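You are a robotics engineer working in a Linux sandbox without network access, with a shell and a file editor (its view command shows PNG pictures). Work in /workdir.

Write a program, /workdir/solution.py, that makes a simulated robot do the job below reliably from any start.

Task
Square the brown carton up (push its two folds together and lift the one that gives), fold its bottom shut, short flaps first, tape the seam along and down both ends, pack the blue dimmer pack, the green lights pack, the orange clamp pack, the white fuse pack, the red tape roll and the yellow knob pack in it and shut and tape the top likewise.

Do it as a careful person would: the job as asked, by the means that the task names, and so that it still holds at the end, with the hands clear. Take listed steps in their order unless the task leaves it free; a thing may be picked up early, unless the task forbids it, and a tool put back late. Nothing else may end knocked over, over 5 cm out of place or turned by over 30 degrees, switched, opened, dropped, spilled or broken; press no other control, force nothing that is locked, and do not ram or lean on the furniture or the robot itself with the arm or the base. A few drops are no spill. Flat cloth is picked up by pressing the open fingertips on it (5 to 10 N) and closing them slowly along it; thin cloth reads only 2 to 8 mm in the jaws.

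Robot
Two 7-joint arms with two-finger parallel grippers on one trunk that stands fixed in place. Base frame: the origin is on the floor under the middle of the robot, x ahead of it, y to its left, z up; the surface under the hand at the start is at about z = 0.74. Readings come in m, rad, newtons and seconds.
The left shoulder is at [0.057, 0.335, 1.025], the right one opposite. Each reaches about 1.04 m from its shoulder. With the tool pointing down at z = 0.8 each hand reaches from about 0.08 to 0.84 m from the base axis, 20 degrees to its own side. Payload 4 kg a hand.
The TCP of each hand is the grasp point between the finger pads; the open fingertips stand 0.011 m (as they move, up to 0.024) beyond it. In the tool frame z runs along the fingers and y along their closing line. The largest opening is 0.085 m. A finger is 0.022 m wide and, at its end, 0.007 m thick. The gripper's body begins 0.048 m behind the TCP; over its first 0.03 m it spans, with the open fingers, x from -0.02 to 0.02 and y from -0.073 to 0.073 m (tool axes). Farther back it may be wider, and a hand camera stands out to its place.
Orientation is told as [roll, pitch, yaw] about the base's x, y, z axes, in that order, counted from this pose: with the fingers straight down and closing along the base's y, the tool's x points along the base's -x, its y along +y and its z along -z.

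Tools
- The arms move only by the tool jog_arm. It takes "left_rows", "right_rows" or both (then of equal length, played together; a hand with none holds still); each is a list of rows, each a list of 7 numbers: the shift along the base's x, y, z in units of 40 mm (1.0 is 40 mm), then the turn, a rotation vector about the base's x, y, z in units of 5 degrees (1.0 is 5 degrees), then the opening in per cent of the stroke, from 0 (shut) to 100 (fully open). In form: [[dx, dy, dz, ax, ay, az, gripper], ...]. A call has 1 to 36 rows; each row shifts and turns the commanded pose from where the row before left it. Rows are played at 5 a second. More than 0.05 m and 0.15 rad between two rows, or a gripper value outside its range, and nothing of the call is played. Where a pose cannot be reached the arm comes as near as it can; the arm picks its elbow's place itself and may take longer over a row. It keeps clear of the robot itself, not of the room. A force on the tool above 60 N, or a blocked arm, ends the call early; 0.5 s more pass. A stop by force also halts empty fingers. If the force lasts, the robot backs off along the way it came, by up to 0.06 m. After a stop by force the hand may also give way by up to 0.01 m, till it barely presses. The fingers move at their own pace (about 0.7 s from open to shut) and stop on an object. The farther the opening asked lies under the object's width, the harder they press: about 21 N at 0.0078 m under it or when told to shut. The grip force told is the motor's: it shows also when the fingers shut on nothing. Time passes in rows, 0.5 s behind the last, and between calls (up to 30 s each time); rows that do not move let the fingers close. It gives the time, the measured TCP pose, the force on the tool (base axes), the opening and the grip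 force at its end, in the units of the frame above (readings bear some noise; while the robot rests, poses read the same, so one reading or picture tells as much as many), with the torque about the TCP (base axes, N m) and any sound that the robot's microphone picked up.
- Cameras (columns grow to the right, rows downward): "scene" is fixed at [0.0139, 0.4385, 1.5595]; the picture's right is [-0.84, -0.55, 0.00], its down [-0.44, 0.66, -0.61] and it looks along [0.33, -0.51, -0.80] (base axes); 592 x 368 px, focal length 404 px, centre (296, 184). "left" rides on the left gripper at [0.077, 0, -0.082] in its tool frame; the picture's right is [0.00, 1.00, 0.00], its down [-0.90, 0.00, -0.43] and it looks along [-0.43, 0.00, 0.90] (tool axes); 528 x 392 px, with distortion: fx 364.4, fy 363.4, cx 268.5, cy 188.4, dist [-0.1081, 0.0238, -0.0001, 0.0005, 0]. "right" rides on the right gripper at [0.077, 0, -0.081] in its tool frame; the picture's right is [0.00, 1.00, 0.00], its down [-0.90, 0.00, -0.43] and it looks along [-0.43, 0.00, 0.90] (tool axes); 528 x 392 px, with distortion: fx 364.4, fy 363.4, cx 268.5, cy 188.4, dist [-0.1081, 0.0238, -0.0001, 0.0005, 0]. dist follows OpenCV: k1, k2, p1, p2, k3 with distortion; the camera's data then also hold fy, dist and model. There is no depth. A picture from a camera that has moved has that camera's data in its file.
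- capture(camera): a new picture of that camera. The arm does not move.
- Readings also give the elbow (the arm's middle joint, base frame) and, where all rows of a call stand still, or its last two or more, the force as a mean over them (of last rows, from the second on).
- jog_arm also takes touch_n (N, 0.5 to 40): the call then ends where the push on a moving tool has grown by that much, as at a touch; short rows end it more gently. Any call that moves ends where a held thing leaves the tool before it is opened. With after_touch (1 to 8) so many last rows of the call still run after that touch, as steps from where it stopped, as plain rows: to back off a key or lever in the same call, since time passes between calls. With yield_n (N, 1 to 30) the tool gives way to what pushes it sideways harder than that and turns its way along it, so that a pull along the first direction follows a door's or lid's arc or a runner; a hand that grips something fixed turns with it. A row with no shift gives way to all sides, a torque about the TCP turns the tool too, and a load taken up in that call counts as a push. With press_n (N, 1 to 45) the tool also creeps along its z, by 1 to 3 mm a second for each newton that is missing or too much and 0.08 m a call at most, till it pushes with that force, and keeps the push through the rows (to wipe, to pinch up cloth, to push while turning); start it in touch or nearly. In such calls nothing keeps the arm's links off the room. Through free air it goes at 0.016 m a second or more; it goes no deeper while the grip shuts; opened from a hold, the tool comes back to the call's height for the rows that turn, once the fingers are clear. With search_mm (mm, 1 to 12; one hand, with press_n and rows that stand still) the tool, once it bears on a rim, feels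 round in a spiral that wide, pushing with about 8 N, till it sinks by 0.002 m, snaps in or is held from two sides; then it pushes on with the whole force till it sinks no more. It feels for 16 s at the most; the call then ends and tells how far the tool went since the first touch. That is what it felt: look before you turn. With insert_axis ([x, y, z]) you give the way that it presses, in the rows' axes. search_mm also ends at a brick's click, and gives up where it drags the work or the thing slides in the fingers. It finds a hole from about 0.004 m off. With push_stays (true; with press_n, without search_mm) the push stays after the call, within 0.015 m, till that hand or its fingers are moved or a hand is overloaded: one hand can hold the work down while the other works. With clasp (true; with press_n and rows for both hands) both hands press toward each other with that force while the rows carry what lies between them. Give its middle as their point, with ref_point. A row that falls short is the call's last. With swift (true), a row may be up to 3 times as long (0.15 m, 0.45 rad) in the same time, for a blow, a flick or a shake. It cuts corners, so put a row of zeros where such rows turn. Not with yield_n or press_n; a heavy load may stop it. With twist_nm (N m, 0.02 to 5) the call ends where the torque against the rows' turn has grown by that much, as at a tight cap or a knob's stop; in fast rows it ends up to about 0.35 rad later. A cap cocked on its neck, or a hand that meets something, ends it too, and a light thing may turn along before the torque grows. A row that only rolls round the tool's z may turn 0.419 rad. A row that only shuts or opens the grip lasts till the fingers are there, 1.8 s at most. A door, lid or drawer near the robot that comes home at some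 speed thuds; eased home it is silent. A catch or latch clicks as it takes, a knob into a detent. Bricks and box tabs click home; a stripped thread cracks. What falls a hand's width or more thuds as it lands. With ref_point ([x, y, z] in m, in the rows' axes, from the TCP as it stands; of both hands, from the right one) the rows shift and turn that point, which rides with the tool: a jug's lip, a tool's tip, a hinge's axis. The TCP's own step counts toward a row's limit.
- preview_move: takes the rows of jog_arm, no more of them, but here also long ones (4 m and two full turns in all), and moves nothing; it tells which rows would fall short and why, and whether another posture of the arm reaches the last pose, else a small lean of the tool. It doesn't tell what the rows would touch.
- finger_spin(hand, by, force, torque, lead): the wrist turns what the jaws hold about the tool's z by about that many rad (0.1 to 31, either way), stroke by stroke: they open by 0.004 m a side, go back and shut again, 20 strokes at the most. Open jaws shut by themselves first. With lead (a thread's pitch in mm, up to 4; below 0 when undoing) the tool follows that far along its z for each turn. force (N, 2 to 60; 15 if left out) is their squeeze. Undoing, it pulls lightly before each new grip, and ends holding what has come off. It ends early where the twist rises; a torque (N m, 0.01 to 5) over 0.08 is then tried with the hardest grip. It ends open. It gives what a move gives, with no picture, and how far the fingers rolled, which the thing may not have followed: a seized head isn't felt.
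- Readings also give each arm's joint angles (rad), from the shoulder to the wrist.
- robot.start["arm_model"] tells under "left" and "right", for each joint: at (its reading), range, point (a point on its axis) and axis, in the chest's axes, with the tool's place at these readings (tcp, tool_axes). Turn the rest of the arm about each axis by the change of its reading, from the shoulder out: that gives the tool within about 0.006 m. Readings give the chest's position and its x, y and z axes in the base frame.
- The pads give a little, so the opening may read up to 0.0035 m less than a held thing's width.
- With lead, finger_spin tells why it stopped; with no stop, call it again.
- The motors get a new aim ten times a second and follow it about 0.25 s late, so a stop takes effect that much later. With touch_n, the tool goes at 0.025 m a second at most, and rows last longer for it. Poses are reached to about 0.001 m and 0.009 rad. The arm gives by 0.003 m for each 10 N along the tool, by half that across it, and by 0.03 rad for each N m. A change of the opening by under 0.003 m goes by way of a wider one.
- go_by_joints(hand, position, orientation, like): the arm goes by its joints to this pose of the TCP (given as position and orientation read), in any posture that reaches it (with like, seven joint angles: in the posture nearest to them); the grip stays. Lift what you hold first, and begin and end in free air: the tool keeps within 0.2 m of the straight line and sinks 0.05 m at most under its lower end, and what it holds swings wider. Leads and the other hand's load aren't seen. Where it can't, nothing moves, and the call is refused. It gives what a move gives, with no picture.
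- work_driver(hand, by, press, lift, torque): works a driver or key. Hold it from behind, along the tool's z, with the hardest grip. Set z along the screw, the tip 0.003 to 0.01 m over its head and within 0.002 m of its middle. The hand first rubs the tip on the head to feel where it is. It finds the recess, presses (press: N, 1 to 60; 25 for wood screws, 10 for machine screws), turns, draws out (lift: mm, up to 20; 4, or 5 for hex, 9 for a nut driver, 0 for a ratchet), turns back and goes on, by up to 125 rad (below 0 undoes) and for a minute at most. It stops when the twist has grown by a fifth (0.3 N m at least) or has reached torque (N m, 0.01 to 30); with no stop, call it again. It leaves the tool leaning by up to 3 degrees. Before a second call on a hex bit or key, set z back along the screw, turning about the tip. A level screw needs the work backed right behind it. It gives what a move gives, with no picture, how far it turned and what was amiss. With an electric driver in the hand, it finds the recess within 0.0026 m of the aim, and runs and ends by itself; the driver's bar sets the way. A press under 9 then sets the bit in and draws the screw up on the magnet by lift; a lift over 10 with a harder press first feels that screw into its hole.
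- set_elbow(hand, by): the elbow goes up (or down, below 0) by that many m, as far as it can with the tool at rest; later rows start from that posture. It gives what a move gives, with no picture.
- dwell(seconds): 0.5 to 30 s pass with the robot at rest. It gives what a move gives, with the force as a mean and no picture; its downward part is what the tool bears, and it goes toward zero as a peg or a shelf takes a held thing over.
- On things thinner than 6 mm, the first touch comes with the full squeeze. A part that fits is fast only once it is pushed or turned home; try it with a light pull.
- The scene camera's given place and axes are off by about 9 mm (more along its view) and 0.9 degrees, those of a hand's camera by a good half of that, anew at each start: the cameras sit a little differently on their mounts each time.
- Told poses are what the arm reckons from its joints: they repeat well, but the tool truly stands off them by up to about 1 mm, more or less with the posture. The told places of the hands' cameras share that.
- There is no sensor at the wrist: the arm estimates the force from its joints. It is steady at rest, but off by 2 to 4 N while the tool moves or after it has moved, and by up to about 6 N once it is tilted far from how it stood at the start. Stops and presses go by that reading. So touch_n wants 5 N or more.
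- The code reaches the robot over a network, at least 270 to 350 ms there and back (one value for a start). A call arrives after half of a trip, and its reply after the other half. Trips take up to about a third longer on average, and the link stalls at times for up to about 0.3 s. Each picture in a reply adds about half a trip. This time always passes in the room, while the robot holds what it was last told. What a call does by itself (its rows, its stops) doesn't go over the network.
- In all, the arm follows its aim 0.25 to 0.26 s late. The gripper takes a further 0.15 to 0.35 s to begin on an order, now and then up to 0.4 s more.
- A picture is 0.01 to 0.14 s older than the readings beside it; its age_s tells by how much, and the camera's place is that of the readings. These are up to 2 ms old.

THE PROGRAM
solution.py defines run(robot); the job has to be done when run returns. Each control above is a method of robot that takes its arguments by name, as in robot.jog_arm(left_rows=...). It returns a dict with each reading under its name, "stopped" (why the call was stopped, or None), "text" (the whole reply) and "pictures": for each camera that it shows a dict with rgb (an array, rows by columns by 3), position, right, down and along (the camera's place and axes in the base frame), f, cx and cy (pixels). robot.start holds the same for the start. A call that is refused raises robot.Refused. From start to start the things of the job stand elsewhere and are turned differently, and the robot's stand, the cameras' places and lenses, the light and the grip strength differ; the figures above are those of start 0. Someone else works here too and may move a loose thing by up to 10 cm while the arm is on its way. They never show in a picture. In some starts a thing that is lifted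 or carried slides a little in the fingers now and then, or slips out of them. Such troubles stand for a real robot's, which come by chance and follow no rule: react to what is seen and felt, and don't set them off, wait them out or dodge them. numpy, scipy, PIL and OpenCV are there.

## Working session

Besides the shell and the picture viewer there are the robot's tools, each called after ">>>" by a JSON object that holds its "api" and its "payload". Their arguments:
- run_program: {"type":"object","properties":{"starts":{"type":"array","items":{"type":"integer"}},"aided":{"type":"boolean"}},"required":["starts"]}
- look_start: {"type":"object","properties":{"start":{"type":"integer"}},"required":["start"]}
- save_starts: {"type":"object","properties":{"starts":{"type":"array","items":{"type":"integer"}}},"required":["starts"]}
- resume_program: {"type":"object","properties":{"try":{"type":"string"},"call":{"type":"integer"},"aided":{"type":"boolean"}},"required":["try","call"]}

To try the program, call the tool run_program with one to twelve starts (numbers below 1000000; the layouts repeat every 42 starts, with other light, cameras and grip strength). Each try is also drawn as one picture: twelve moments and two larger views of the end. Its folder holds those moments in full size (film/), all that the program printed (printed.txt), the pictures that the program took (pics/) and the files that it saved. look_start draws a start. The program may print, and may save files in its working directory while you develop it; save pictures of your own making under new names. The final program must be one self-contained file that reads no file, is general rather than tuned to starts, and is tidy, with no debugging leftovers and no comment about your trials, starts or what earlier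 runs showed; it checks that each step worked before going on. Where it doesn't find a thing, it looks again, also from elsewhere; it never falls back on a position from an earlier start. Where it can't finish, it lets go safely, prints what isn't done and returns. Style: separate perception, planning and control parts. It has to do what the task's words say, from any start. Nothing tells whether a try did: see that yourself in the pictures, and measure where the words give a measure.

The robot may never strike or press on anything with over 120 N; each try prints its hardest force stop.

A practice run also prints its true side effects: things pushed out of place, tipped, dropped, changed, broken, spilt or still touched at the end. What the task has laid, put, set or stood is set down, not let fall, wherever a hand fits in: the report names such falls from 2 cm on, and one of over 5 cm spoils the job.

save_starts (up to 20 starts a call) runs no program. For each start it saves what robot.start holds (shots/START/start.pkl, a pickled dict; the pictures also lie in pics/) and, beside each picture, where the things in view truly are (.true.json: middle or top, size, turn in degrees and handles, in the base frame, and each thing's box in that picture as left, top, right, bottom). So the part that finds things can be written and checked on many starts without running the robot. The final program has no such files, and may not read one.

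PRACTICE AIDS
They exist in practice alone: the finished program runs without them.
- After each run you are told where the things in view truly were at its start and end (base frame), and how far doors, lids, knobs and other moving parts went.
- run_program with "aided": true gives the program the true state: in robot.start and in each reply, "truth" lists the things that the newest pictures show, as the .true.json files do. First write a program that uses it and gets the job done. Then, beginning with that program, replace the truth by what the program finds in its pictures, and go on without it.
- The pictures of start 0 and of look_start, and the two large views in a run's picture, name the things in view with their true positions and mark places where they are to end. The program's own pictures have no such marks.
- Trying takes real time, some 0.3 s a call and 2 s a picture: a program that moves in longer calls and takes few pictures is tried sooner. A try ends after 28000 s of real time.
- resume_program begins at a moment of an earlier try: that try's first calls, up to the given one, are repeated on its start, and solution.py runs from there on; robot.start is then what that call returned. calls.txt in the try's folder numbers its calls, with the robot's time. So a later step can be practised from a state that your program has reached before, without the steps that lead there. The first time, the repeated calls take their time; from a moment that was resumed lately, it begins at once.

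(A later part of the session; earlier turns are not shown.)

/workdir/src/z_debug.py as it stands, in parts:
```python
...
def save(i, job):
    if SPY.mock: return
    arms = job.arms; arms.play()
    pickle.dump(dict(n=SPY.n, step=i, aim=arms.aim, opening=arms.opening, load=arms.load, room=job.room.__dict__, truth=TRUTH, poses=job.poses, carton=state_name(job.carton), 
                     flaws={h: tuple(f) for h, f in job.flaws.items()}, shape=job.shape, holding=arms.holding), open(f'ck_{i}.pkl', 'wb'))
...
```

```bash
cd /workdir && cat src/e2_models.py src/e3_seeing.py
```

```text
# ---------------------------------------------------------------- perception: models
# A model is a thing's look in its own frame: solid blocks, which show edges and hide each other, and level rings.

Block = namedtuple('Block', 'pose half colour ends')                # ends: how plain the edges of its -z and +z ends are
Ring = namedtuple('Ring', 'centre inner outer colour')
Marks = namedtuple('Marks', 'points directions weights paints')     # what one camera should see of a model
Fit = namedtuple('Fit', 'pose shape edges colour seen')             # shares of edges and colour found, and of the thing in view

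SLIT = 0.0025                       # each flap is narrower than its wall by twice this
BLOCK_EDGES = [(k, np.roll((0, a, b), k)) for k in range(3) for a in (-1, 1) for b in (-1, 1)]
SLACKS = np.array([0, 2, 4, 7, 11])


def block(low, high, colour=None, pose=np.eye(4), ends=(1, 1)):
    low, high = vec(*low), vec(*high)
    return Block(pose @ frame((low + high) / 2), np.abs(high - low) / 2, colour, ends)


def panel(pose, width, hinge, lower, upper):
    """A wall, which reaches along y and z from its pose, and its two flaps, folded toward -x by these angles."""
    creases = [0.15 + 0.45 * abs(sin(angle)) for angle in (lower, upper)]
    return [block((-CARD / 2, -width, -hinge), (CARD / 2, width, hinge), 'brown', pose, creases)] + [
        block((-CARD / 2, SLIT - width, 0), (CARD / 2, width - SLIT, end * (FLAP + CARD / 2)), 'brown',
              pose @ frame((0, 0, end * hinge), ry(-end * angle)), (crease, 1)[::end])
        for end, angle, crease in zip((-1, 1), (lower, upper), creases)]


def flat_model():
    """The upper layer: a short wall and a long one, with their flaps."""
    return (panel(frame((0, (LENGTH - WIDTH) / 2, 0.0085), ry(-90)), WIDTH / 2, RIM - CARD, 0, 0)
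            + panel(frame((0, -WIDTH, 0.011), ry(-90)), LENGTH / 2, RIM, 0, 0))


def carton_model(shut, shear, *angles):
    """The upper flaps are folded in by the angles given, in the order of their sides: +x, +y, -x, -y."""
    parts, half = [], vec(LENGTH + CARD, WIDTH + CARD) / 2
    skew = np.array([(1, sin(shear)), (0, cos(shear))])
    for i, angle in enumerate(angles):
        short = i % 2 == 0
        pose = frame((*(skew @ (half * (cos(90 * i), sin(90 * i)))), 0), rz(90 * i - shear * short))
        parts += panel(pose, *((WIDTH / 2, RIM - CARD) if short else (LENGTH / 2, RIM)), 90 * shut, angle)
    return parts


def gun_model():
    """What shows from above of the gun on its side: roll, hub, handle and roller."""
    roll = vec(-0.105, 0.0605, 0.023)
    return [Ring(roll, 0.0385, 0.055, None), Ring(roll, 0, 0.0375, 'slate'), Ring(EZ * 0.027, 0, ROLLER, None),
            block((-0.297, 0.023, -0.009), (-0.167, 0.044, 0.01), 'slate')]


def good_model(good):
    colour = good.name.split()[0]
    if 'roll' in good.name:
        return [Ring(EZ * good.high[2], 0.015, good.high[0], colour)]
    return [block(good.low, good.high, colour)]


def model_of(thing, shape=()):
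    if isinstance(thing, Carton):
        tape = block((-END, -TAPE / 2, TOP - 0.001), (END, TAPE / 2, TOP + 0.0015), 'orange', ends=(0, 0.5))
        return carton_model(thing.shut, *shape) + [tape] * (thing.long == 90)
    if isinstance(thing, Good):
        return good_model(thing)
    if thing is FLAT:
        return flat_model()
    if thing is LEAFLET:
        return [block((0, thing.low[1], 0), (0.003, thing.high[1], thing.high[2] / cos(LEAN)), 'white', frame(R=ry(LEAN)))]
    return gun_model() if thing is GUN else [block(thing.low, thing.high, 'slate')]


def usual_shape(thing):
    """Shear and flap angles of a carton that is as it should be."""
    return vec(0, *(thing.short, thing.long) * 2) if isinstance(thing, Carton) else vec()


def spread(half, spacing):
    n = max(1, round(2 * half / spacing))
    return half * ((2 * np.arange(n) + 1) / n - 1)


def block_marks(part, eye, spacing):
    """Edges of a block that face the eye, as rows (point, direction, weight), and points of the faces that do."""
    eye = apply(inverse(part.pose), eye)
    facing = np.sign(eye) * (np.abs(eye) > part.half)
    edges, faces = [np.zeros((0, 7))], [np.zeros((0, 3))]
    for k, corner in BLOCK_EDGES:
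        shown = (corner * facing > 0).sum()
        if shown and part.half[k] > 0.006:
            along = spread(part.half[k], spacing)[:, None] * np.eye(3)[k]
            plain = (1.0, 0.6)[shown - 1] * (part.ends[0], 1, part.ends[1])[corner[2] + 1]
            rest = np.tile([*part.pose[:3, k], plain * 2 * part.half[k] / len(along)], (len(along), 1))
            edges.append(np.hstack([apply(part.pose, corner * part.half + along), rest]))
    for k in np.flatnonzero(facing):
        if np.delete(part.half, k).min() > 0.006 and abs(eye[k]) - part.half[k] > 0.2 * norm(eye):
            grid = [[facing[k] * part.half[k]] if j == k else spread(part.half[j], 2 * spacing) for j in range(3)]
            faces.append(apply(part.pose, list(itertools.product(*grid))))
    return np.vstack(edges), np.vstack(faces)


def ring_marks(ring, eye, spacing):
    def circle(radius):
        a = spread(np.pi * radius, spacing) / radius
        out = np.column_stack([np.cos(a), np.sin(a), 0 * a])
        return np.column_stack([ring.centre + radius * out, np.cross(EZ, out), np.full(len(a), spacing)])

    return np.vstack([circle(radius) for radius in (ring.inner, ring.outer) if radius]), circle((ring.inner + ring.outer) / 2)[:, :3]


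def unhidden(points, eye, blocks):
    """Which points no block hides from the eye."""
    if not blocks:
        return np.ones(len(points), bool)
    into = inverse(np.array([part.pose for part in blocks]))
    half = np.array([part.half - 0.0005 for part in blocks])[:, None]
    start, end = (p @ into[:, :3, :3].transpose(0, 2, 1) + into[:, None, :3, 3] for p in (points, eye[None]))
    low, high = ((bound - start) / (end - start + 1e-12) for bound in (-half, half))
    enter, leave = np.minimum(low, high).max(2), np.maximum(low, high).min(2)
    return ~((enter < leave) & (leave > 0) & (enter < 1)).any(0)


def marks_of(model, pose, view, spacing):
    eye = apply(inverse(pose), place(view.pose))
    blocks = [part for part in model if isinstance(part, Block)]
    parts = [(block_marks if isinstance(part, Block) else ring_marks)(part, eye, spacing) for part in model]
    edges = np.vstack([edges for edges, _ in parts])
    edges = edges[unhidden(edges[:, :3], eye, blocks)]
    sight = edges[:, :3] - eye
    weights = edges[:, 6] * norm(np.cross(edges[:, 3:6], sight), axis=1) / norm(sight, axis=1)
    paints = {colour: np.vstack([faces for part, (_, faces) in zip(model, parts) if part.colour == colour])
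              for colour in {part.colour for part in model} - {None}}
    return Marks(edges[:, :3], edges[:, 3:6], weights, {c: p[unhidden(p, eye, blocks)] for c, p in paints.items()})


# ---------------------------------------------------------------- perception: fitting

def evidence(view, marks, poses, slack):
    """For each pose: length of the edges found, within `slack` m; length of those in view; share of the colour found."""
    cameras = np.float32(view.K @ (inverse(view.pose) @ poses)[:, :3])

    def project(points):
        u, v, depth = np.moveaxis(cameras[:, :, :3] @ np.float32(points.T) + cameras[:, :, 3:], 1, 0)
        depth = np.maximum(depth, 0.005)
        return u / depth, v / depth, depth

    u, v, depth = project(marks.points)
    du, dv, dd = np.moveaxis(cameras[:, :, :3] @ np.float32(marks.directions.T), 1, 0)
    bearing = np.rint(np.arctan2(dv - v * dd, du - u * dd) * (BEARINGS / np.pi)).astype(np.int32) % BEARINGS
    index = view.index(u, v)
    pixels = slack * view.K[0, 0] / np.median(depth[len(poses) // 2])
    found = view.edges(int(SLACKS[np.abs(SLACKS - pixels).argmin()])).ravel()[bearing * view.clear.size + index] @ marks.weights / 100
    painted = [view.colour(colour).ravel()[view.index(*project(points)[:2])] for colour, points in marks.paints.items()]
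    painted = np.hstack([np.zeros((len(poses), 0)), *painted])
    return found, view.clear.ravel()[index] @ marks.weights, painted.sum(1) / max(painted.shape[1], 1)


class Fitter:
    """Finds the pose, and for a carton the shape, at which a thing's model agrees best with some views."""

    def __init__(self, thing, views):
        self.thing, self.views = thing, views
        self.spacing = np.clip(thing.size.max() / 25, 0.004, 0.012)
        self.colour_weight = 0.6 if isinstance(thing, Good) else 0.25

    def marks(self, pose, shape, spacing=None):
        model = model_of(self.thing, shape)
        return [marks_of(model, pose, view, spacing or self.spacing) for view in self.views]

    def measure(self, marks, poses, slack):
        """Edge length found and in view, colour found, and edge length in all."""
        chunks = np.array_split(poses, len(poses) // 2000 + 1)
        parts = np.array([np.hstack([evidence(view, m, chunk, slack) for chunk in chunks]) for view, m in zip(self.views, marks)])
        return *parts.sum(0), sum(m.weights.sum() for m in marks)

    def scores(self, marks, poses, slack):
        found, _, colour, length = self.measure(marks, poses, slack)
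        return found / length + self.colour_weight * colour / len(self.views)

    def around(self, pose, xs, ys, yaws):
        """Poses on the same level: shifted, and turned about the thing's middle."""
        x, y, yaw = (a.ravel() for a in np.meshgrid(xs, ys, yaws))
        poses, middle = np.tile(pose, (len(x), 1, 1)), apply(pose, self.thing.middle)
        turns = Rotation.from_rotvec(np.radians(yaw)[:, None] * EZ).as_matrix()
        poses[:, :3, :3] = turns @ pose[:3, :3]
        poses[:, :3, 3] = turns @ (place(pose) - middle) + middle + np.column_stack([x, y, 0 * x])
        return poses

    def turn_for(self, step):
        """The turn that moves the thing's ends by `step`."""
        return np.degrees(step / (0.45 * self.thing.size.max()))

    def settle(self, pose, shape, steps):
        """Climb to the best pose close by."""
        marks, grid = self.marks(pose, shape), np.arange(-2, 3)
        for step in steps:
            poses = self.around(pose, grid * step, grid * step, grid * self.turn_for(step))
            scores = self.scores(marks, poses, 0.5 * step)
            pose = poses[scores.argmax()]
        return scores.max(), pose

    def candidates(self, near, shape, reach, turn, count=10):
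        """The likeliest of the poses within `reach` (along x and y) and `turn` of a pose, each from a place of its own."""
        step = np.clip(self.thing.size.max() / 28, 0.005, 0.01)
        xs, ys, yaws = (np.linspace(-r, r, int(2 * r / s) // 2 * 2 + 3) for r, s in zip((*reach, turn), (step, step, self.turn_for(step))))
        marks = self.marks(near, shape, 2.2 * self.spacing)
        poses = self.around(near, xs, ys, yaws)
        scores, best = self.scores(marks, poses, 0.7 * step), []
        ends = poses[:, :2] @ np.column_stack([self.thing.corners[[0, -1]], (1, 1)]).T
        while len(best) < count and scores.max() > -1:
            best.append(scores.argmax())
            scores[np.abs(ends - ends[best[-1]]).max((1, 2)) < 2.2 * step] = -1
        return poses[best]

    def reshape(self, pose, shape, wide):
        """Try other values for the shear and for each flap's angle; what is usual is a little favoured."""
        usual = usual_shape(self.thing)
        for i in range(1 if self.thing.long == 90 else len(shape)):
            values = np.arange(-24, 109, 4) if wide and i else shape[i] + np.arange(-3, 4) * (1.6 if wide else 1.2 if i else 0.5)
            trials = [np.r_[shape[:i], value, shape[i + 1:]] for value in values]
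            worths = []
            for trial in trials:
                found, seen, _, _ = self.measure(self.marks(pose, trial), pose[None], 0.002 if wide else 0)
                worths.append((found[0] - 0.12 * seen[0]) / len(self.views) - 0.012 * np.log1p(((trial[i] - usual[i]) / 6) ** 2))
            shape = trials[np.argmax(worths)]
        return shape

    def result(self, pose, shape):
        marks = self.marks(pose, shape)
        found, seen, colour = np.hstack([evidence(view, m, pose[None], 0) for view, m in zip(self.views, marks)])
        shares = seen / [max(m.weights.sum(), 1e-3) for m in marks]
        return Fit(pose, shape, found.sum() / max(seen.sum(), 1e-3), colour.sum() / max(shares.sum(), 1e-3), shares.max())

    def best_pose(self, near, shape, reach, turn, favour=0.01):
        """The best pose far and wide; it has to beat the best one close by with `favour` to spare."""
        scores, poses = zip(*(self.settle(pose, shape, (0.004, 0.002)) for pose in (near, *self.candidates(near, shape, reach, turn))))
        return poses[np.argmax(np.r_[scores[0] + favour, scores[1:]])]

    def finish(self, pose, shape, reshaping=True):
        for wide in (True, False, False) if len(shape) and reshaping else ():
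            shape = self.reshape(pose, shape, wide)
            _, pose = self.settle(pose, shape, (0.0012,))
        return self.result(self.settle(pose, shape, (0.001, 0.0004))[1], shape)


# ---------------------------------------------------------------- perception: what the views tell

def wood_border(views, places, along, inward):
    """Among the places, the one where wood begins: on the lines `along`, going `inward`."""
    def wood_and_clear(*steps):
        points = (places + vec(*steps)[:, None])[..., None, None] * inward + along + EZ * TABLE_Z
        return np.array([[view.at(view.colour('wood'), points) for view in views], [view.at(view.clear, points) for view in views]])

    def share(*steps):
        wood, clear = wood_and_clear(*steps).sum((1, 2, 4))
        return wood / np.maximum(clear, 1)

    wood, clear = wood_and_clear(0.008, -0.008)
    contrast = ndimage.uniform_filter1d(((wood[:, 0] - wood[:, 1]) * clear.prod(1)).sum((0, 2)), 7)
    contrast *= share(0.015, 0.03, 0.045) > 1.7 * share(-0.015, -0.04, -0.07, -0.1)
    return places[contrast.argmax()] if contrast.max() > 15 else None


def table_front(views):
    return wood_border(views, np.arange(0.1, 0.58, 0.002), np.arange(-0.6, 0.4, 0.01)[:, None] * EY, EX)


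def table_end(views, front):
    """Where the table meets the wall on the robot's right."""
    return wood_border(views, np.arange(-0.98, -0.62, 0.002), np.arange(front + 0.02, front + 0.5, 0.005)[:, None] * EX, EY)


def likely(thing, fit):
    """Whether enough of the model's edges and colour was found."""
    return fit.edges > (0.15 if thing.name == 'carton' else 0.25) and fit.colour > 0.4 and fit.seen > 0.25


def locate(thing, views, near, reach, turn):
    """Find a thing within `reach` (along x and y) and `turn` of a pose; a good may stand on its board or on the table."""
    shares = [view.at(view.clear, apply(near, thing.middle + 0.7 * (thing.corners - thing.middle))).mean() for view in views]
    fitter, shape = Fitter(thing, [view for view, share in zip(views, shares) if share >= 0.3 * max(shares)]), usual_shape(thing)
    levels = [stand(*place(near)[:2], yaw_of(near), thing, TABLE_Z + z) for z in (BOARD, 0)] if isinstance(thing, Good) else [near]
    fits = [fitter.finish(fitter.best_pose(level, shape, reach, turn), shape) for level in levels]
    fit = max(fits, key=lambda fit: (fit.edges + fitter.colour_weight * fit.colour) * fit.seen)
    return fit if likely(thing, fit) else None


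def moved_by(thing, views, pose, shape):
    """How far, by views from close by, a thing seems to be from a pose."""
    fitter = Fitter(thing, [view.halved() for view in views] if thing.name == 'carton' else views)
    fit = fitter.finish(fitter.best_pose(pose, shape, (0.11, 0.11), 15, favour=0.03), shape, reshaping=False)
    return distance_of(thing, fit.pose, pose) if likely(thing, fit) else np.inf


def lies_at(good, view, pose):
    """Whether a good is seen at about this pose, in the carton's shade."""
    fitter = Fitter(good, [view])
    fit = fitter.finish(fitter.best_pose(pose, (), (0.035, 0.035), 30), ())
    return fit.seen > 0.6 and fit.colour > 0.15 and fit.edges + fitter.colour_weight * fit.colour > 0.48


def taped(view, box, path):
    """At which points of a path round the carton the tape is seen: it is redder than the card beside it."""
    points = apply(box, np.asarray(path)[:, None] + vec(-0.05, -0.04, 0.04, 0.05, -0.01, 0, 0.01)[:, None] * EY)
    red = view.at(view.chroma()[0], points)
    return (np.median(red[:, 4:], 1) - np.median(red[:, :4], 1) > 0.13) & view.at(view.clear, points).all(1)


def seam_taped(view, box):
    """The share of the seam that is under tape."""
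    return taped(view, box, [(x, 0, TOP + 0.001) for x in np.linspace(-0.085, 0.085, 18)]).mean()


def leg_length(view, box, end):
    """How far the tape runs down one end."""
    depths = np.arange(0.014, 0.09, 0.002)
    return depths[np.argmin(np.r_[taped(view, box, [(end * END, 0, TOP - z) for z in depths[:-1]]), False])]
```

```bash
cd /workdir && cat src/e1_pictures.py dev/stub.py dev/drop.py src/z_debug.py
```

```text
# ---------------------------------------------------------------- perception: pictures

BEARINGS = 16                       # directions in which edges are told apart
MARGIN = 24                         # px by which a picture grows when its distortion is taken out
TINTS = {'left': (0.264, 0.232), 'right': (0.266, 0.272)}      # middling chroma, beside white, of each side of the room
HUES = {                            # middle and spread of the hue; strengths at which it begins to count, and counts fully
    'red': (2, 11, 0.12, 0.24), 'orange': (30, 7, 0.12, 0.24), 'wood': (42, 6, 0.3, 0.5), 'brown': (42, 9, 0.12, 0.24),
    'yellow': (58, 7, 0.12, 0.24), 'green': (165, 22, 0.12, 0.24), 'slate': (206, 10, 0.12, 0.24), 'blue': (210, 5, 0.12, 0.24)}
Flaws = namedtuple('Flaws', 'mount white', defaults=(np.eye(4), (0, 0)))    # a camera's: how it sits off its told place, its chroma of white


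def finger_hulls(opening):
    """Corners (tool frame) of convex parts that cover the fingers and their links."""
    y, z = opening / 2, tip_depth(opening)
    parts = ([(y - 0.001, z + 0.005), (y + 0.01, z + 0.005), (y + 0.018, z - 0.042), (y - 0.001, z - 0.042)],
             [(y - 0.001, z - 0.032), (y + 0.04, z - 0.04), (0.075, -0.058), (0.005, -0.058)])
    return [np.array([(x, side * a, b) for a, b in part for x in (-0.014, 0.014)]) for part in parts for side in (1, -1)]


@functools.lru_cache(None)
def edge_kernel(bearing):
    """Answers to a short straight edge that runs along this bearing."""
    v, u = np.mgrid[-10:11, -10:11]
    along, across = u * cos(bearing) + v * sin(bearing), v * cos(bearing) - u * sin(bearing)
    kernel = across * np.exp(-(across / 1.1) ** 2 / 2 - (along / 4.5) ** 2 / 2)
    return np.float32(2 * kernel / np.abs(kernel).sum())


class View:
    """One picture without its distortion, the camera's pose, and which pixels the robot leaves clear."""

    def __init__(self, picture, flaws):
        u, _, vt = np.linalg.svd(np.column_stack([picture[axis] for axis in ('right', 'down', 'along')]))
        self.told = frame(picture['position'], u @ vt)
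        lens = np.array([(picture['f'], 0, picture['cx']), (0, picture.get('fy', picture['f']), picture['cy']), (0, 0, 1.0)])
        self.K = lens + MARGIN * np.outer((1, 1, 0), EZ)
        rows, columns = picture['rgb'].shape[:2]
        u, v = cv2.initUndistortRectifyMap(lens, np.array(picture.get('dist', np.zeros(5)), float), None, self.K,
                                           (columns + 2 * MARGIN, rows + 2 * MARGIN), cv2.CV_32F)
        self.rgb = cv2.remap(np.ascontiguousarray(picture['rgb']), u, v, cv2.INTER_CUBIC, borderMode=cv2.BORDER_REPLICATE)
        self.clear = np.uint8((u > 2) & (u < columns - 3) & (v > 2) & (v < rows - 3))
        self.allow_for(flaws)

    def allow_for(self, flaws):
        self.pose, self.white, self.maps = self.told @ flaws.mount, flaws.white, {}

    def pixels(self, points):
        """Column, row and depth of points in the base frame."""
        u, v, depth = np.moveaxis(apply(inverse(self.pose), points) @ self.K.T, -1, 0)
        return u / np.maximum(depth, 0.005), v / np.maximum(depth, 0.005), depth

    def hide_hull(self, corners):
        u, v, _ = self.pixels(corners)
        cv2.fillConvexPoly(self.clear, cv2.convexHull(np.int32(np.column_stack([u, v]))), 0)

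    def hide_balls(self, balls):
        for u, v, depth, radius in zip(*self.pixels(balls[:, :3]), balls[:, 3]):
            if depth > 2 * radius:
                cv2.circle(self.clear, (int(u), int(v)), int(1.1 * radius * self.K[0, 0] / depth), 0, -1)

    def index(self, u, v):
        """Where these pixels lie in a flattened map; those outside come to lie on its empty border."""
        rows, columns = self.clear.shape
        return np.clip(v + 0.5, 0, rows - 1).astype(np.int32) * columns + np.clip(u + 0.5, 0, columns - 1).astype(np.int32)

    def at(self, image, points):
        return image.ravel()[self.index(*self.pixels(points)[:2])]

    def halved(self):
        """The same at half the size, for things so near that their edges are soft."""
        view = copy.copy(self)
        view.rgb, view.K, view.maps = cv2.pyrDown(self.rgb), np.diag([0.5, 0.5, 1]) @ self.K, {}
        view.clear = np.ascontiguousarray(self.clear[::2, ::2])
        view.clear[-1], view.clear[:, -1] = 0, 0
        return view

    def edges(self, slack):
        """For each bearing, by how many per cent an edge within `slack` px of a pixel stands out from its surroundings."""
        if 'edges' not in self.maps:
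            r, g, b = np.moveaxis(np.log(self.rgb + np.float32(20)), -1, 0)
            image = np.dstack([(r + g + b) / 3, 1.5 * (r - g), 1.2 * (g - b)])
            answers = [norm(cv2.filter2D(image, -1, edge_kernel(180 * i / BEARINGS)), axis=2) for i in range(BEARINGS)]
            level = cv2.GaussianBlur(np.mean(answers, 0), (0, 0), 5)
            self.maps['edges'] = [np.uint8(100 * a * a / (a * a + (0.025 + 1.2 * level) ** 2) + 0.5) for a in answers]
        if slack not in self.maps:
            disc = cv2.getStructuringElement(cv2.MORPH_ELLIPSE, (2 * slack + 1,) * 2)
            wide = (cv2.GaussianBlur(np.float32(cv2.dilate(a, disc)), (0, 0), 0.6 + slack / 3) for a in self.maps['edges'])
            self.maps[slack] = np.array([np.int8(np.rint((a - cv2.blur(a, (31 + 4 * slack,) * 2)) * self.clear)) for a in wide])
        return self.maps[slack]

    def chroma(self):
        """Each pixel's colour, apart from its brightness: how far toward red, and how far from blue toward green."""
        if 'chroma' not in self.maps:
            r, g, b = np.moveaxis(np.log(cv2.GaussianBlur(self.rgb, (0, 0), 0.8) + np.float32(6)), -1, 0)
            self.maps['chroma'] = np.float32([r - (g + b) / 2, 0.866 * (g - b)])
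        return self.maps['chroma']

    def colour(self, name):
        """How much each pixel is of the colour named, from 0 to 1."""
        if name not in self.maps:
            x, y = self.chroma() - np.float32(self.white)[:, None, None]
            hue, strength = atan2(y, x), np.hypot(x, y)
            if name == 'white':
                like = np.clip(2 - strength / 0.12, 0, 1) * np.clip(self.rgb.mean(2) / 40 - 1.5, 0, 1)
            else:
                middle, scatter, dull, full = HUES[name]
                like = np.exp(-(wrap(hue - middle) / scatter) ** 2 / 2) * np.clip((strength - dull) / (full - dull), 0, 1)
            self.maps[name] = np.float32(like * self.clear)
        return self.maps[name]

    def features(self):
        """Rays (camera frame) to marked points of the picture, and their descriptors."""
        if 'features' not in self.maps:
            finder = cv2.SIFT_create(1500, contrastThreshold=0.015, enable_precise_upscale=True)
            points, descriptors = finder.detectAndCompute(cv2.cvtColor(self.rgb, cv2.COLOR_RGB2GRAY), cv2.erode(self.clear, np.ones((9, 9))))
            rays = np.reshape([(*point.pt, 1) for point in points], (-1, 3)) @ inverse(self.K).T
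            self.maps['features'] = rays / norm(rays, axis=1, keepdims=True), descriptors
        return self.maps['features']


def white_of(hand, views):
    """The chroma that white has for a hand's camera, by its views of the table."""
    return np.median(np.hstack([view.chroma()[:, (view.clear > 0) & (view.rgb.mean(2) > 60)] for view in views]), 1) - TINTS[hand]


def ray_miss(A, B, a, b):
    """By what angle (rad) the rays a of a camera at A and b of one at B fail to meet."""
    a, b, base = a @ A[:3, :3].T, b @ B[:3, :3].T, unit(place(B) - place(A))
    across_a, across_b = np.cross(base, a), np.cross(base, b)
    return (across_a * b).sum(1) / np.sqrt((across_a ** 2 + across_b ** 2).sum(1))


def mount_error(views):
    """How a hand's camera sits off its told place: so that rays to the same points meet, from all these views."""
    def mount(x):
        return frame(x[:3] * 0.003, Rotation.from_rotvec(x[3:] * 0.005).as_matrix())

    def misses(x, scatter):
        parts = [(ray_miss(A @ mount(x), B @ mount(x), a, b) / scatter, min(1, 25 / len(a))) for A, B, a, b in pairs]
        return np.concatenate([2 * x] + [np.sign(miss) * np.sqrt(weight * np.log1p(miss ** 2)) for miss, weight in parts])

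    pairs = []
    for first, second in itertools.combinations(views, 2):
        (a, marks_a), (b, marks_b) = first.features(), second.features()
        if min(len(a), len(b)) < 8 or norm(place(first.told) - place(second.told)) < 0.04:
            continue
        i, j = np.reshape([(m.queryIdx, m.trainIdx) for m, rival in cv2.BFMatcher().knnMatch(marks_a, marks_b, k=2)
                           if m.distance < 0.7 * rival.distance], (-1, 2)).astype(int).T
        good = np.abs(ray_miss(first.told, second.told, a[i], b[j])) < 0.05
        if good.sum() >= 8:
            pairs.append((first.told, second.told, a[i[good]], b[j[good]]))
    x = np.zeros(6)
    for scatter in (0.008, 0.003, 0.0012):
        x = optimize.least_squares(misses, x, args=(scatter,)).x
    return mount(x)


# ---- truth-based stand-in for the perception
def shear_of(T):
    W = [t for n, t in T.items() if n in ('brown carton left wall', 'brown carton right wall', 'brown carton back wall')]
    if not W: return 2
    t = max(W, key=lambda t: t['at']); return 180 - t['now'] if 'back' in t['name'] else t['now']
def true_pose(thing, near, T=None):
    T = T or TRUTH
    if thing.name == 'carton':
        parts = {n[13:]: t for n, t in T.items() if n.startswith('brown carton') and n.endswith('flap')}
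        if not parts: c = T['brown carton']; return frame((*c['centre'][:2], TABLE_Z), rz(c['yaw'] + 90))
        newest = max(t['at'] for t in parts.values()); parts = {n: t for n, t in parts.items() if t['at'] >= newest - (2 if thing is not FLAT or near is not None else 99)}
        lw = shear_of(T); P, Y = [], []
        for n, t in parts.items():
            wall, end = n.split()[:2]; a, p = vec(*t['axis']), vec(*t['pivot']); e = 1 if end == 'top' else -1
            if thing in (FLAT, LYING):
                if p[2] > 0.76 and thing is FLAT: return None
                if thing is LYING and wall in ('left', 'right'): continue
                y = a * e * (1 if wall in ('back', 'left') else -1); yaw = atan2(y[1], y[0]) - 90
                ly = {'front': 0, 'back': -0.14 * cos(lw), 'left': 0.0305, 'right': -0.17}[wall]
                P.append(p - rz(yaw) @ vec(e * (RIM - CARD * (wall in ('left', 'right'))), ly, 0)); Y.append(yaw)
            else:
                if abs(a[2]) > 0.1: return None
                inward = np.cross(a, EZ * np.sign(p[2] - TABLE_Z + thing.low[2])); long = wall in ('front', 'back')
                along = a * 0; s = cos(lw) * 0.07
                P.append(p + unit(inward) * (0.0718 * sin(lw) if long else 0.1018))
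                if long: Y.append(yaw_of(near) + wrap(atan2(a[1], a[0]) - yaw_of(near), 180))
        if not Y: return None
        p, yaw = np.mean(P, 0), np.mean(Y)
        if thing is FLAT: return frame((*p[:2], TABLE_Z), rz(yaw))
        if thing is LYING: return frame((*p[:2], TABLE_Z), rz(yaw)) @ frame((0, -0.07 * cos(lw), WIDTH / 2 + CARD), rz(90) @ rx(-90)) if lw > 60 else None
        pv = {n.split()[0]: vec(*t['pivot']) for n, t in parts.items()}
        for a, b in (('left', 'right'), ('front', 'back')):
            if a in pv and b in pv: p = (pv[a] + pv[b]) / 2
        return frame((*p[:2], TABLE_Z - thing.low[2]), rz(yaw))
    if thing is GUN:
        g = T['blue tape gun']; return frame(g['centre'], rz(g['yaw'])) @ frame((0.1415, -0.0505, 0))
    if thing is LEAFLET: L = T['carton leaflet']; return frame((*L['centre'][:2], TABLE_Z), rz(L['yaw'] + 90)) @ frame((-0.097, 0, 0))
    t = T[thing.name]
    if thing is GOODS_BOARD: return frame((*t['centre'][:2], TABLE_Z), rz(t['yaw'] + 90))
    return frame(t['centre'], rz(t['yaw']))
def truth_name(thing): return {'carton': 'brown carton', 'tape gun': 'blue tape gun', 'leaflet': 'carton leaflet'}.get(thing.name, thing.name)
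def state_name(thing): return [k for k, v in globals().items() if v is thing and k.isupper()][0] if thing not in GOODS else thing.name
class Eyes: pass
def error(thing, pose, T):
    per = 90 if thing.name.startswith('yellow') else 360 if thing in (FLAT, GUN) else 180
    R = pose[:3, :3] @ T[:3, :3].T
    return np.r_[(place(pose) - place(T)) * 1000, 0 if 'red' in thing.name else wrap(atan2(R[1, 0], R[0, 0]), per)].round(1)
def log_look(kind, views, **k):
    with open('looks.pkl', 'ab') as f: pickle.dump(dict(kind=kind, views=[v.tag for v in views], reads=[v.read for v in views], n=SPY.n, truth=dict(TRUTH), fresh=True, read=views[-1].read, **k), f)
def truth_for(thing, near, views):
    name = truth_name(thing)
    at = max([t['at'] for n, t in TRUTH.items() if n.startswith(name) and (n.endswith('flap') or name != 'brown carton')], default=-1)
    return true_pose(thing, near) if at >= views[0].tag[0] else None
_locate, _moved_by, _mount_error, _front, _end = locate, moved_by, mount_error, table_front, table_end
LAST_FIT = []
_likely = likely
def likely(thing, fit): LAST_FIT[:] = [fit]; return _likely(thing, fit)
def locate(thing, views, near, reach, turn):
    if SPY.mock:
        if thing.name in SPY.known: return Fit(near, usual_shape(thing), 1, 1, 1)
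        SPY.known.add(thing.name)
        return Fit(true_pose(thing, None) if truth_name(thing) in TRUTH else near, usual_shape(thing), 1, 1, 1)
    t = time.time(); out = _locate(thing, views, near, reach, turn); fit = LAST_FIT[0]; T = truth_for(thing, fit.pose, views)
    log_look('find', views, thing=state_name(thing), near=near, reach=reach, turn=turn, fit=tuple(fit))
    say('find' if out else 'NOT FOUND', state_name(thing)[:13], views[-1].tag[1][0], place(fit.pose)[:2].round(3), '%.0f' % yaw_of(fit.pose), 'off %.0f' % (1000 * distance_of(thing, fit.pose, near)),
        'e%.2f c%.2f s%.2f' % fit[2:], *([fit.shape.round().astype(int)] if len(fit.shape) else []), *(() if T is None else ('err', error(thing, fit.pose, T))),
        flaps() if thing.name == 'carton' and TRUTH and os.environ.get('FLAPS') else '')
    return out
def moved_by(thing, views, pose, shape):
    if SPY.mock: return 0
    out = _moved_by(thing, views, pose, shape); fit = LAST_FIT[0]; T = truth_for(thing, pose, views)
    log_look('is_at', views, thing=state_name(thing), near=pose, shape=shape, fit=tuple(fit))
    if out > (0.009 if isinstance(thing, Carton) else 0.004) or T is not None and norm(error(thing, pose, T)) > 7: say('moved', state_name(thing)[:13], '%.0f' % (1000 * out), 'e%.2f c%.2f s%.2f' % fit[2:], *(() if T is None else ('true', error(thing, pose, T))))
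    return out
_lies_at = lies_at
def lies_at(good, view, pose):
    if SPY.mock: return True
    log_look('packed', [view], thing=good.name, near=pose @ inverse(good.slot)); t = TRUTH.get(good.name); out = _lies_at(good, view, pose)
    say('packed' if out else 'NOT PACKED', good.name, *((((apply(inverse(pose), t['centre']) * 1000).round(0), '%.0f' % wrap(t['yaw'] - yaw_of(pose), 180), t['tilt'])) if t else ()))
    return out
def mount_error(views):
    if SPY.mock: return np.eye(4)
    log_look('calibrate', views); M = _mount_error(views); say('mount', len(views), (place(M) * 1000).round(1), np.degrees(turn_between(np.eye(4), M)).round(2)); return M
def bench_shift():
    c = (TRUTH['carton leaflet']['centre'][:2] - vec(0.66, -0.195)) if 'carton leaflet' in TRUTH else vec(*TRUTH['goods board']['centre'][:2]) - (0.39, 0.14)
    return np.round(c / 0.05) * 0.05
def table_front(views): return 0.198 + bench_shift()[0] if SPY.mock else _front(views)
def table_end(views, front):
    if SPY.mock: return -0.744 + bench_shift()[1]
    log_look('bench', views); out = _end(views, front); say('table', round(front, 3), out and round(out, 3)); return out
_seam, _leg = seam_taped, leg_length
def seam_taped(view, box):
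    if SPY.mock: return 1
    log_look('tape', [view], near=box); out = _seam(view, box); say('SEAM %.2f' % out); return out
def leg_length(view, box, end):
    if SPY.mock: return 0.05
    log_look('leg', [view], near=box, end=end); out = _leg(view, box, end); say('LEG %d %.3f' % (end, out)); return out
_run_tape = Job.run_tape
def _spy_tape(self, hold, gun):
    def true_grip():
        if SPY.mock or not TRUTH: return
        SPY.capture(camera='right'); G = self.arms.pose('right') @ inverse(GUN_GRIP); g = TRUTH['blue tape gun']; c = apply(inverse(G), g['centre']); h = apply(inverse(G), g['handles'][0])
        a = atan2(h[2] - c[2], c[0] - h[0]); m = (c + h) / 2; T = inverse(frame([m[0], 0, m[2]], ry(a)) @ frame([0.1885, 0, 0])) @ GUN_GRIP
        say('GRIP %s %.1f' % (((place(T) - place(GUN_GRIP)) * 1000).round(), np.degrees(turn_between(GUN_GRIP, T)[1])), SPY.n - g['at'])
    true_grip(); _run_tape(self, hold, gun); true_grip()
Job.run_tape = _spy_tape
_squeeze = Arms.squeeze; _flip = itertools.cycle((0, 10))
Arms.squeeze = lambda self, axis: next(_flip) if SPY.mock else _squeeze(self, axis)
_view = Job.view
_white = white_of
def white_of(hand, views):
    if SPY.mock: return (0, 0)
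    w = _white(hand, views); len(views) > 5 and say('white', w.round(2)); return w
class Blank: told = np.eye(4); hide_hull = allow_for = id
def _spy_view(self, camera):
    view = (SPY.capture(camera=camera), Blank())[1] if SPY.mock else _view(self, camera)
    view.tag, view.read = (SPY.n, camera), {a: b for a, b in SPY.last.items() if a not in ('pictures', 'truth', 'text')}
    return view
Job.view = _spy_view

# ---- practice only: lets held things fall at random moments (rates and counts in drop.txt)
DROP = eval(open('/workdir/drop.txt').read()); RNG = np.random.default_rng(abs(hash(os.getcwd())) % 2**31 if DROP.get('seed') is None else DROP['seed'])
DS = dict(job=None, contact=False, t=0, busy=False)
_init = Job.__init__
def _job_init(self, robot): _init(self, robot); DS['job'] = self
Job.__init__ = _job_init
_report = report
def report(arms, tag=''):
    if tag == 'straddled': DS['contact'] = 'next'
    if tag == 'cut' and 'snap' in arms.heard or tag in ('', 'gripped'): DS['contact'] = False
    _report(arms, tag)
_call = Arms.call
def _dropping_call(self, name, **k):
    job = DS['job']; kind = job.loan and self.holding and ('gun' if job.loan.thing.name == 'tape gun' else 'good')
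    before, DS['t'] = DS['t'], SPY.last['t']
    if not kind or SPY.mock or DS['contact'] is True or DROP.get(kind, [0, 0])[1] <= 0 or name not in ('jog_arm', 'go_by_joints') or CARD in self.holding.values(): return _call(self, name, **k)
    if DS['contact'] == 'next': DS['contact'] = True
    hand, = self.holding; rows = k.get(hand + '_rows'); rate = DROP[kind][0]
    if place(self.pose(hand))[2] < DROP.get('above', 0) and not (rows and sum(r[2] for r in rows) > 3): return _call(self, name, **k)
    span = 3.2 if name == 'go_by_joints' else 0.2 * len(k.get('left_rows') or k['right_rows']) + 0.9
    if RNG.random() > 1 - np.exp(-rate * span): return _call(self, name, **k)
    DROP[kind][1] -= 1; share = RNG.random()
    if name == 'go_by_joints' and k['hand'] == hand:
        q = self.joints(hand) * (1 - share) + np.array(k['like']) * share; p, R, _, _ = self.planner.chains[hand].forward(q[None])
        with contextlib.suppress(self.robot.Refused): _call(self, name, hand=hand, position=p[0].tolist(), orientation=Rotation.from_matrix(R[0] @ DOWN).as_euler('xyz').tolist(), like=q.tolist())
        _call(self, 'jog_arm', **{hand + '_rows': [[0] * 6 + [min(100, self.width(hand) / STROKE * 100 + 30)]] * 2})
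    elif rows:
        n = int(share * len(rows)); wide = min(100, self.width(hand) / STROKE * 100 + 30)
        cut = {a: [list(r) for r in b[:n + 3]] for a, b in k.items() if a.endswith('_rows')}
        for r in cut[hand + '_rows'][n:]: r[6] = wide
        _call(self, name, **cut)
    else: _call(self, 'jog_arm', **{hand + '_rows': [[0] * 6 + [min(100, self.width(hand) / STROKE * 100 + 30)]] * 2})
    reply = dict(_call(self, 'jog_arm', **{hand + '_rows': [[0] * 6 + [100 if self.holding[hand] < 0.03 else 100]] * 3}))
    say('DROPPED', job.loan.thing.name, [f.name for f in traceback.extract_stack()][-6:-1], place(self.pose(hand)).round(2), 'tool z', self.pose(hand)[:3, 2].round(1), self.heard[-2:])
    self.read = dict(self.read); self.read[hand + '_width'] = 0.085
    if DROP.get('halt'):
        with contextlib.suppress(Lost): self.check_hold()
        job.recover(); job.park(*HANDS); raise SystemError('halt')
    return reply
Arms.call = _dropping_call

# ---------------------------------------------------------------- debugging (not in the final program)
import sys, traceback, pickle, time, os
np.set_printoptions(precision=4, suppress=True, linewidth=170)
TRUTH = {}; T0 = time.time()
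class Spy:
    def __init__(s, robot):
        s.r = robot; s.n = 0; s.known = set(); s.mock = type(robot).__name__ == 'Mock'; s.start = dict(robot.start); s.Refused = robot.Refused; s.last = s.start
        if 'arm_model' not in s.start:
            s.start['arm_model'] = pickle.load(open('/workdir/shots/19/start.pkl', 'rb'))['arm_model']
        s.note(robot.start)
    def note(s, r):
        for t in r.get('truth') or []: TRUTH[t['name']] = dict(t, at=s.n)
    def __getattr__(s, name):
        def f(**k):
            try: r = getattr(s.r, name)(**k)
            except s.Refused as e:
                s.n += 1; say('REFUSED', name, e, {a: np.round(b, 2) for a, b in k.items() if a in ('like', 'position')}, np.round(s.last[k.get('hand', 'left') + '_joint angles'], 2)); raise
            s.n += 1; s.note(r)
            if 'left_position' in r:
                s.last = r
                if not s.mock:
                    with open('log.txt', 'a') as fh: fh.write(repr((s.n, name, k, {a: b for a, b in r.items() if a not in ('text', 'pictures', 'truth')})) + '\n')
                extra = [l for l in r['text'].split('\n') if not l.startswith(('t:', 'left_', 'right_', 'chest', 'left joints', 'right joints', 'hardest', 'stops so', 'heard: rip', 'right hand out of reach, approached as far as the arm can: row 1'))]
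                if (extra or r['stopped']) and not (len(extra) == 1 and 'left the tool' in extra[0] and k.get('left_rows', [[0]])[0][-1] in (0, 100)): print(f'  [{s.n}] TEXT', [e[:150] for e in extra] or r['stopped'])
            return r
        return f
SPY = None
def say(*a): print(f"[{SPY.n} {SPY.last['t']:.0f}s]", *a)
def flaps(): return ' '.join(f"{''.join(w[0] for w in n.split()[2:])}={x['now']:.0f}" for n, x in sorted(TRUTH.items()) if n.startswith('brown') and 'now' in x and abs(x['now']) > 2.5 and n.split()[2:] not in (['back', 'wall'], ['right', 'wall']))
def report(arms, tag=''):
    if SPY.mock: return
    def state(h):
        e = (place(arms.pose(h)) - place(arms.aim[h])) * 1000
        return f"{h[0].upper()} F{arms.force(h).round(0)} e{e.round(0)} w{arms.width(h)*1000:.1f}"
    say(tag, state('left'), state('right'))
def save(i, job):
    if SPY.mock: return
    arms = job.arms; arms.play()
    pickle.dump(dict(n=SPY.n, step=i, aim=arms.aim, opening=arms.opening, load=arms.load, room=job.room.__dict__, truth=TRUTH, poses=job.poses, carton=state_name(job.carton), 
                     flaws={h: tuple(f) for h, f in job.flaws.items()}, shape=job.shape, holding=arms.holding), open(f'ck_{i}.pkl', 'wb'))
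def load(job):
    d = pickle.load(open(open('/workdir/resume.txt').read().strip(), 'rb')); arms = job.arms
    SPY.n = d['n']; arms.aim, arms.opening, arms.load = d['aim'], d['opening'], d['load']
    job.room.__dict__.update(d['room']); job.poses = d['poses']; job.carton = globals()[d['carton']]; job.flaws, job.shape, arms.holding = {h: Flaws(*d['flaws'][h]) if 'flaws' in d else Flaws(d['mounts'][h], (0.2, 0.11)) for h in HANDS}, d['shape'], d['holding']
    for k, v in d['truth'].items(): TRUTH.setdefault(k, v)
    return d['step']
def main(robot):
    job = Job(robot); first = load(job) if robot.start['t'] > 1 else 0
    last = int(open('/workdir/last.txt').read()) if os.path.exists('/workdir/last.txt') else 99
    for i, (name, step) in list(enumerate(job.steps()))[first:last + 1]:
        save(i, job); say('STEP', i, name, 'call', SPY.n, 'cpu %.0f real %.0f' % (time.process_time(), time.time() - T0)); job.do(name, step)
    say('DONE')
def run(robot):
    global SPY
    out = sys.stdout
    if type(robot).__name__ != 'Mock': sys.stdout = open('out.txt', 'w', buffering=1)
    SPY = Spy(robot)
    try: main(SPY)
    except Exception: say('FAILED', traceback.format_exc()[-700:] if not isinstance(sys.exc_info()[1], Trouble) else (sys.exc_info()[1], [f.name for f in traceback.extract_tb(sys.exc_info()[2])][2:]))
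    sys.stdout = out
_check = Arms.check_hold
Arms.check_hold = lambda self: None if SPY.mock else _check(self)
def why(pl, hand, path, load, touches):
    ch = pl.chains[hand]; path, = refine(path)
    span = norm([apply(M, (0, 0, -0.3095)) - ch.shoulder for M in path], axis=1)
    s = f'{hand} span {span.min():.2f}-{span.max():.2f}'
    q = ch.postures(path[0])
    if not len(q): return s + ' no posture'
    c, miss = ch.track(q, path); cost, b = pl.rate(hand, c, load, touches); cost += BARRED * (miss > LOST); i = cost.argmin(); b = b[i]
    hg = pl.room.gap(b[:, HAND], touches); mg = np.minimum(c[i] - ch.limits[:, 0], ch.limits[:, 1] - c[i])
    return s + ' cost %.1f arm %.3f hand %.3f@%s own %.3f margin %.2f@%s jump %.2f miss %.3f n %d/%d' % (cost[i], pl.room.gap(b[:, 2:ARM.stop]).min(), hg.min(), tuple(map(int, np.unravel_index(hg.argmin(), hg.shape))), ball_gap(b[:, :len(UPPER_ARM)], b[:, HAND]).min(), mg.min(), tuple(map(int, np.unravel_index(mg.argmin(), mg.shape))), np.abs(np.diff(c[i], axis=0)).max() if len(path) > 1 else 0, miss[i], (cost < 100).sum(), len(path))
_choose = Planner.choose
def _spy_choose(self, arms, ways, touches):
    t = time.time(); best = _choose(self, arms, ways, touches)
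    caller = [f.name for f in traceback.extract_stack() if f.name not in ('approach', '_spy_choose', 'reach_for', '<lambda>')][-2:]
    if best[0] > float(os.environ.get('SHOW', 2.5)) * len(ways) and not (best[1] is None and caller[-1] in ('take', 'check_tape', 'look_at')): say('  plan', *caller, '%.1fs' % (time.time() - t), 'cost %.1f' % best[0], [(h[0], '%.1f' % p.cost, [w is p.way for w in ways[h]].index(True), len(p.lead), len(p.postures)) for h, p in best[1] or ()])
    for h, p in best[1] or ():
        if os.environ.get('CARRY') and len(arms.load[h]):
            c = p.lead_balls[:, -4, :3] - (self.room.front_x, self.room.wall_y, TABLE_Z)
            say('  CARRY', caller[0], len(p.lead), len(p.postures), 'min x %.2f max x %.2f min y %.2f max z %.2f len %.2f' % (c[:, 0].min(), c[:, 0].max(), c[:, 1].min(), c[:, 2].max(), norm(np.diff(c, axis=0), axis=1).sum()), c[0].round(2), c[-1].round(2))
    if best[1] is None and os.environ.get('WHY'):
        for h in ways:
            for i, w in enumerate(ways[h][:30]): print('     ', i, why(self, h, w.path, arms.load[h], touches))
    return best
Planner.choose = _spy_choose
_rate = Planner.rate
def _spy_rate(self, hand, course, load, touches=None):
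    cost, b = _rate(self, hand, course, load, touches)
    if os.environ.get('LEAD') and touches is None:
        ch = self.chains[hand]; i = cost.argmin(); hg = self.room.gap(b[i][:, HAND]); ag = self.room.gap(b[i][:, 2:ARM.stop]); own = ball_gap(b[i][:, :len(UPPER_ARM)], b[i][:, HAND])
        print('      lead', hand, len(course), 'cost %.1f arm %.3f@%s hand %.3f@%s own %.3f@%d margin %.2f jump %.2f' % (cost[i], ag.min(), np.unravel_index(ag.argmin(), ag.shape)[0], hg.min(), tuple(map(int, np.unravel_index(hg.argmin(), hg.shape))), own.min(), own.argmin(), ch.margin(course[i]).min(), np.abs(np.diff(course[i], axis=0)).max()))
    return cost, b
Planner.rate = _spy_rate
_easiest = Job.easiest
def _spy_easiest(self, thing, spots, costs, count=1):
    t = time.time(); best = _easiest(self, thing, spots, costs, count); p = best[0]
    say('  spot', traceback.extract_stack()[-2].name, '%.1fs' % (time.time() - t), place(p)[:2].round(3), '%.0f' % yaw_of(p), '%.1f' % self.clearance(thing, p), np.round(list(costs(p)), 1))
    return best
Job.easiest = _spy_easiest
```

```bash
cd /workdir && for s in 66 68 69 70 71 72 73 74 107; do echo == $s; grep -E "DROPPED" runs/055_start$s/out.txt | cut -c1-250; tail -4 runs/055_start$s/out.txt | cut -c1-250; done; ls runs/055_start66 runs/055_start66/film
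```

```text
== 66
[114 409s] DROPPED tape gun ['do', 'tape', '_spy_tape', 'run_tape', 'play'] [ 0.26 -0.32  1.1 ] tool z [-0.3  0.8 -0.6] ['snap', 'thud']
    job.recover(); job.park(*HANDS); raise SystemError('halt')
                                     ^^^^^^^^^^^^^^^^^^^^^^^^^
SystemError: halt

== 68
[108 345s] DROPPED tape gun ['tape', '_spy_tape', 'run_tape', 'move', 'play'] [ 0.52 -0.04  1.19] tool z [-0.2  0.8 -0.6] ['thud']
    job.recover(); job.park(*HANDS); raise SystemError('halt')
                                     ^^^^^^^^^^^^^^^^^^^^^^^^^
SystemError: halt

== 69
[121 385s] DROPPED tape gun ['reach_for', 'approach', 'park', 'approach', 'play'] [ 0.43 -0.65  0.97] tool z [ 0.2  0.  -1. ] []
    job.recover(); job.park(*HANDS); raise SystemError('halt')
                                     ^^^^^^^^^^^^^^^^^^^^^^^^^
SystemError: halt

== 70
[124 421s] DROPPED tape gun ['do', 'tape', '_spy_tape', 'run_tape', 'play'] [ 0.26 -0.3   1.08] tool z [-0.2  0.8 -0.6] ['snap']
    job.recover(); job.park(*HANDS); raise SystemError('halt')
                                     ^^^^^^^^^^^^^^^^^^^^^^^^^
SystemError: halt

== 71
[122 426s] DROPPED tape gun ['do', 'tape', '_spy_tape', 'run_tape', 'play'] [ 0.3  -0.23  1.1 ] tool z [-0.2  0.8 -0.6] ['snap', 'thud']
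    job.recover(); job.park(*HANDS); raise SystemError('halt')
                                     ^^^^^^^^^^^^^^^^^^^^^^^^^
SystemError: halt

== 72
[133 417s] SEAM 0.89
[135 424s] LEG 1 0.062
[137 432s] LEG -1 0.062
[137 432s] DONE
== 73
[115 416s] DROPPED tape gun ['reach_for', 'approach', 'approach', 'swing', 'go_to'] [ 0.38 -0.52  0.97] tool z [ 0.2 -0.  -1. ] []
    job.recover(); job.park(*HANDS); raise SystemError('halt')
                                     ^^^^^^^^^^^^^^^^^^^^^^^^^
SystemError: halt

== 74
[99 367s] DROPPED tape gun ['reach_for', 'approach', 'approach', 'swing', 'play'] [ 0.36 -0.61  0.97] tool z [ 0.2 -0.1 -1. ] ['thud']
    job.recover(); job.park(*HANDS); raise SystemError('halt')
                                     ^^^^^^^^^^^^^^^^^^^^^^^^^
SystemError: halt

== 107
[121 435s] DROPPED tape gun ['do', 'tape', '_spy_tape', 'run_tape', 'play'] [ 0.29 -0.23  1.1 ] tool z [-0.3  0.8 -0.6] ['snap', 'thud']
    job.recover(); job.park(*HANDS); raise SystemError('halt')
                                     ^^^^^^^^^^^^^^^^^^^^^^^^^
SystemError: halt

runs/055_start66:
calls.txt
ck_0.pkl
ck_1.pkl
ck_2.pkl
ck_3.pkl
ck_4.pkl
ck_5.pkl
film
film.png
log.txt
looks.pkl
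out.txt
pics
printed.txt
solution.py

runs/055_start66/film:
00_0s.png
01_27s.png
02_59s.png
03_81s.png
04_101s.png
05_162s.png
06_194s.png
07_236s.png
08_265s.png
09_324s.png
10_366s.png
11_426s.png
```

```bash
cd /workdir && python3 -c "
from PIL import Image, ImageDraw
import glob
ims=[]
for s in (66,68,69,70,71,73,74,107):
    f=sorted(glob.glob(f'runs/055_start{s}/film/*.png'))[-1]
    im=Image.open(f).convert('RGB'); print(im.size); ImageDraw.Draw(im).text((5,5),str(s),fill='red'); ims.append(im)
w,h=ims[0].size
S=Image.new('RGB',(w*2,h*4))
for i,im in enumerate(ims): S.paste(im,((i%2)*w,(i//2)*h))
S.save('tmp/m.png'); print(S.size)
"; cat runs/055_start68/printed.txt | tail
```

```text
(640, 400)
(640, 400)
(640, 400)
(640, 400)
(640, 400)
(640, 400)
(640, 400)
(640, 400)
(1280, 1600)
```

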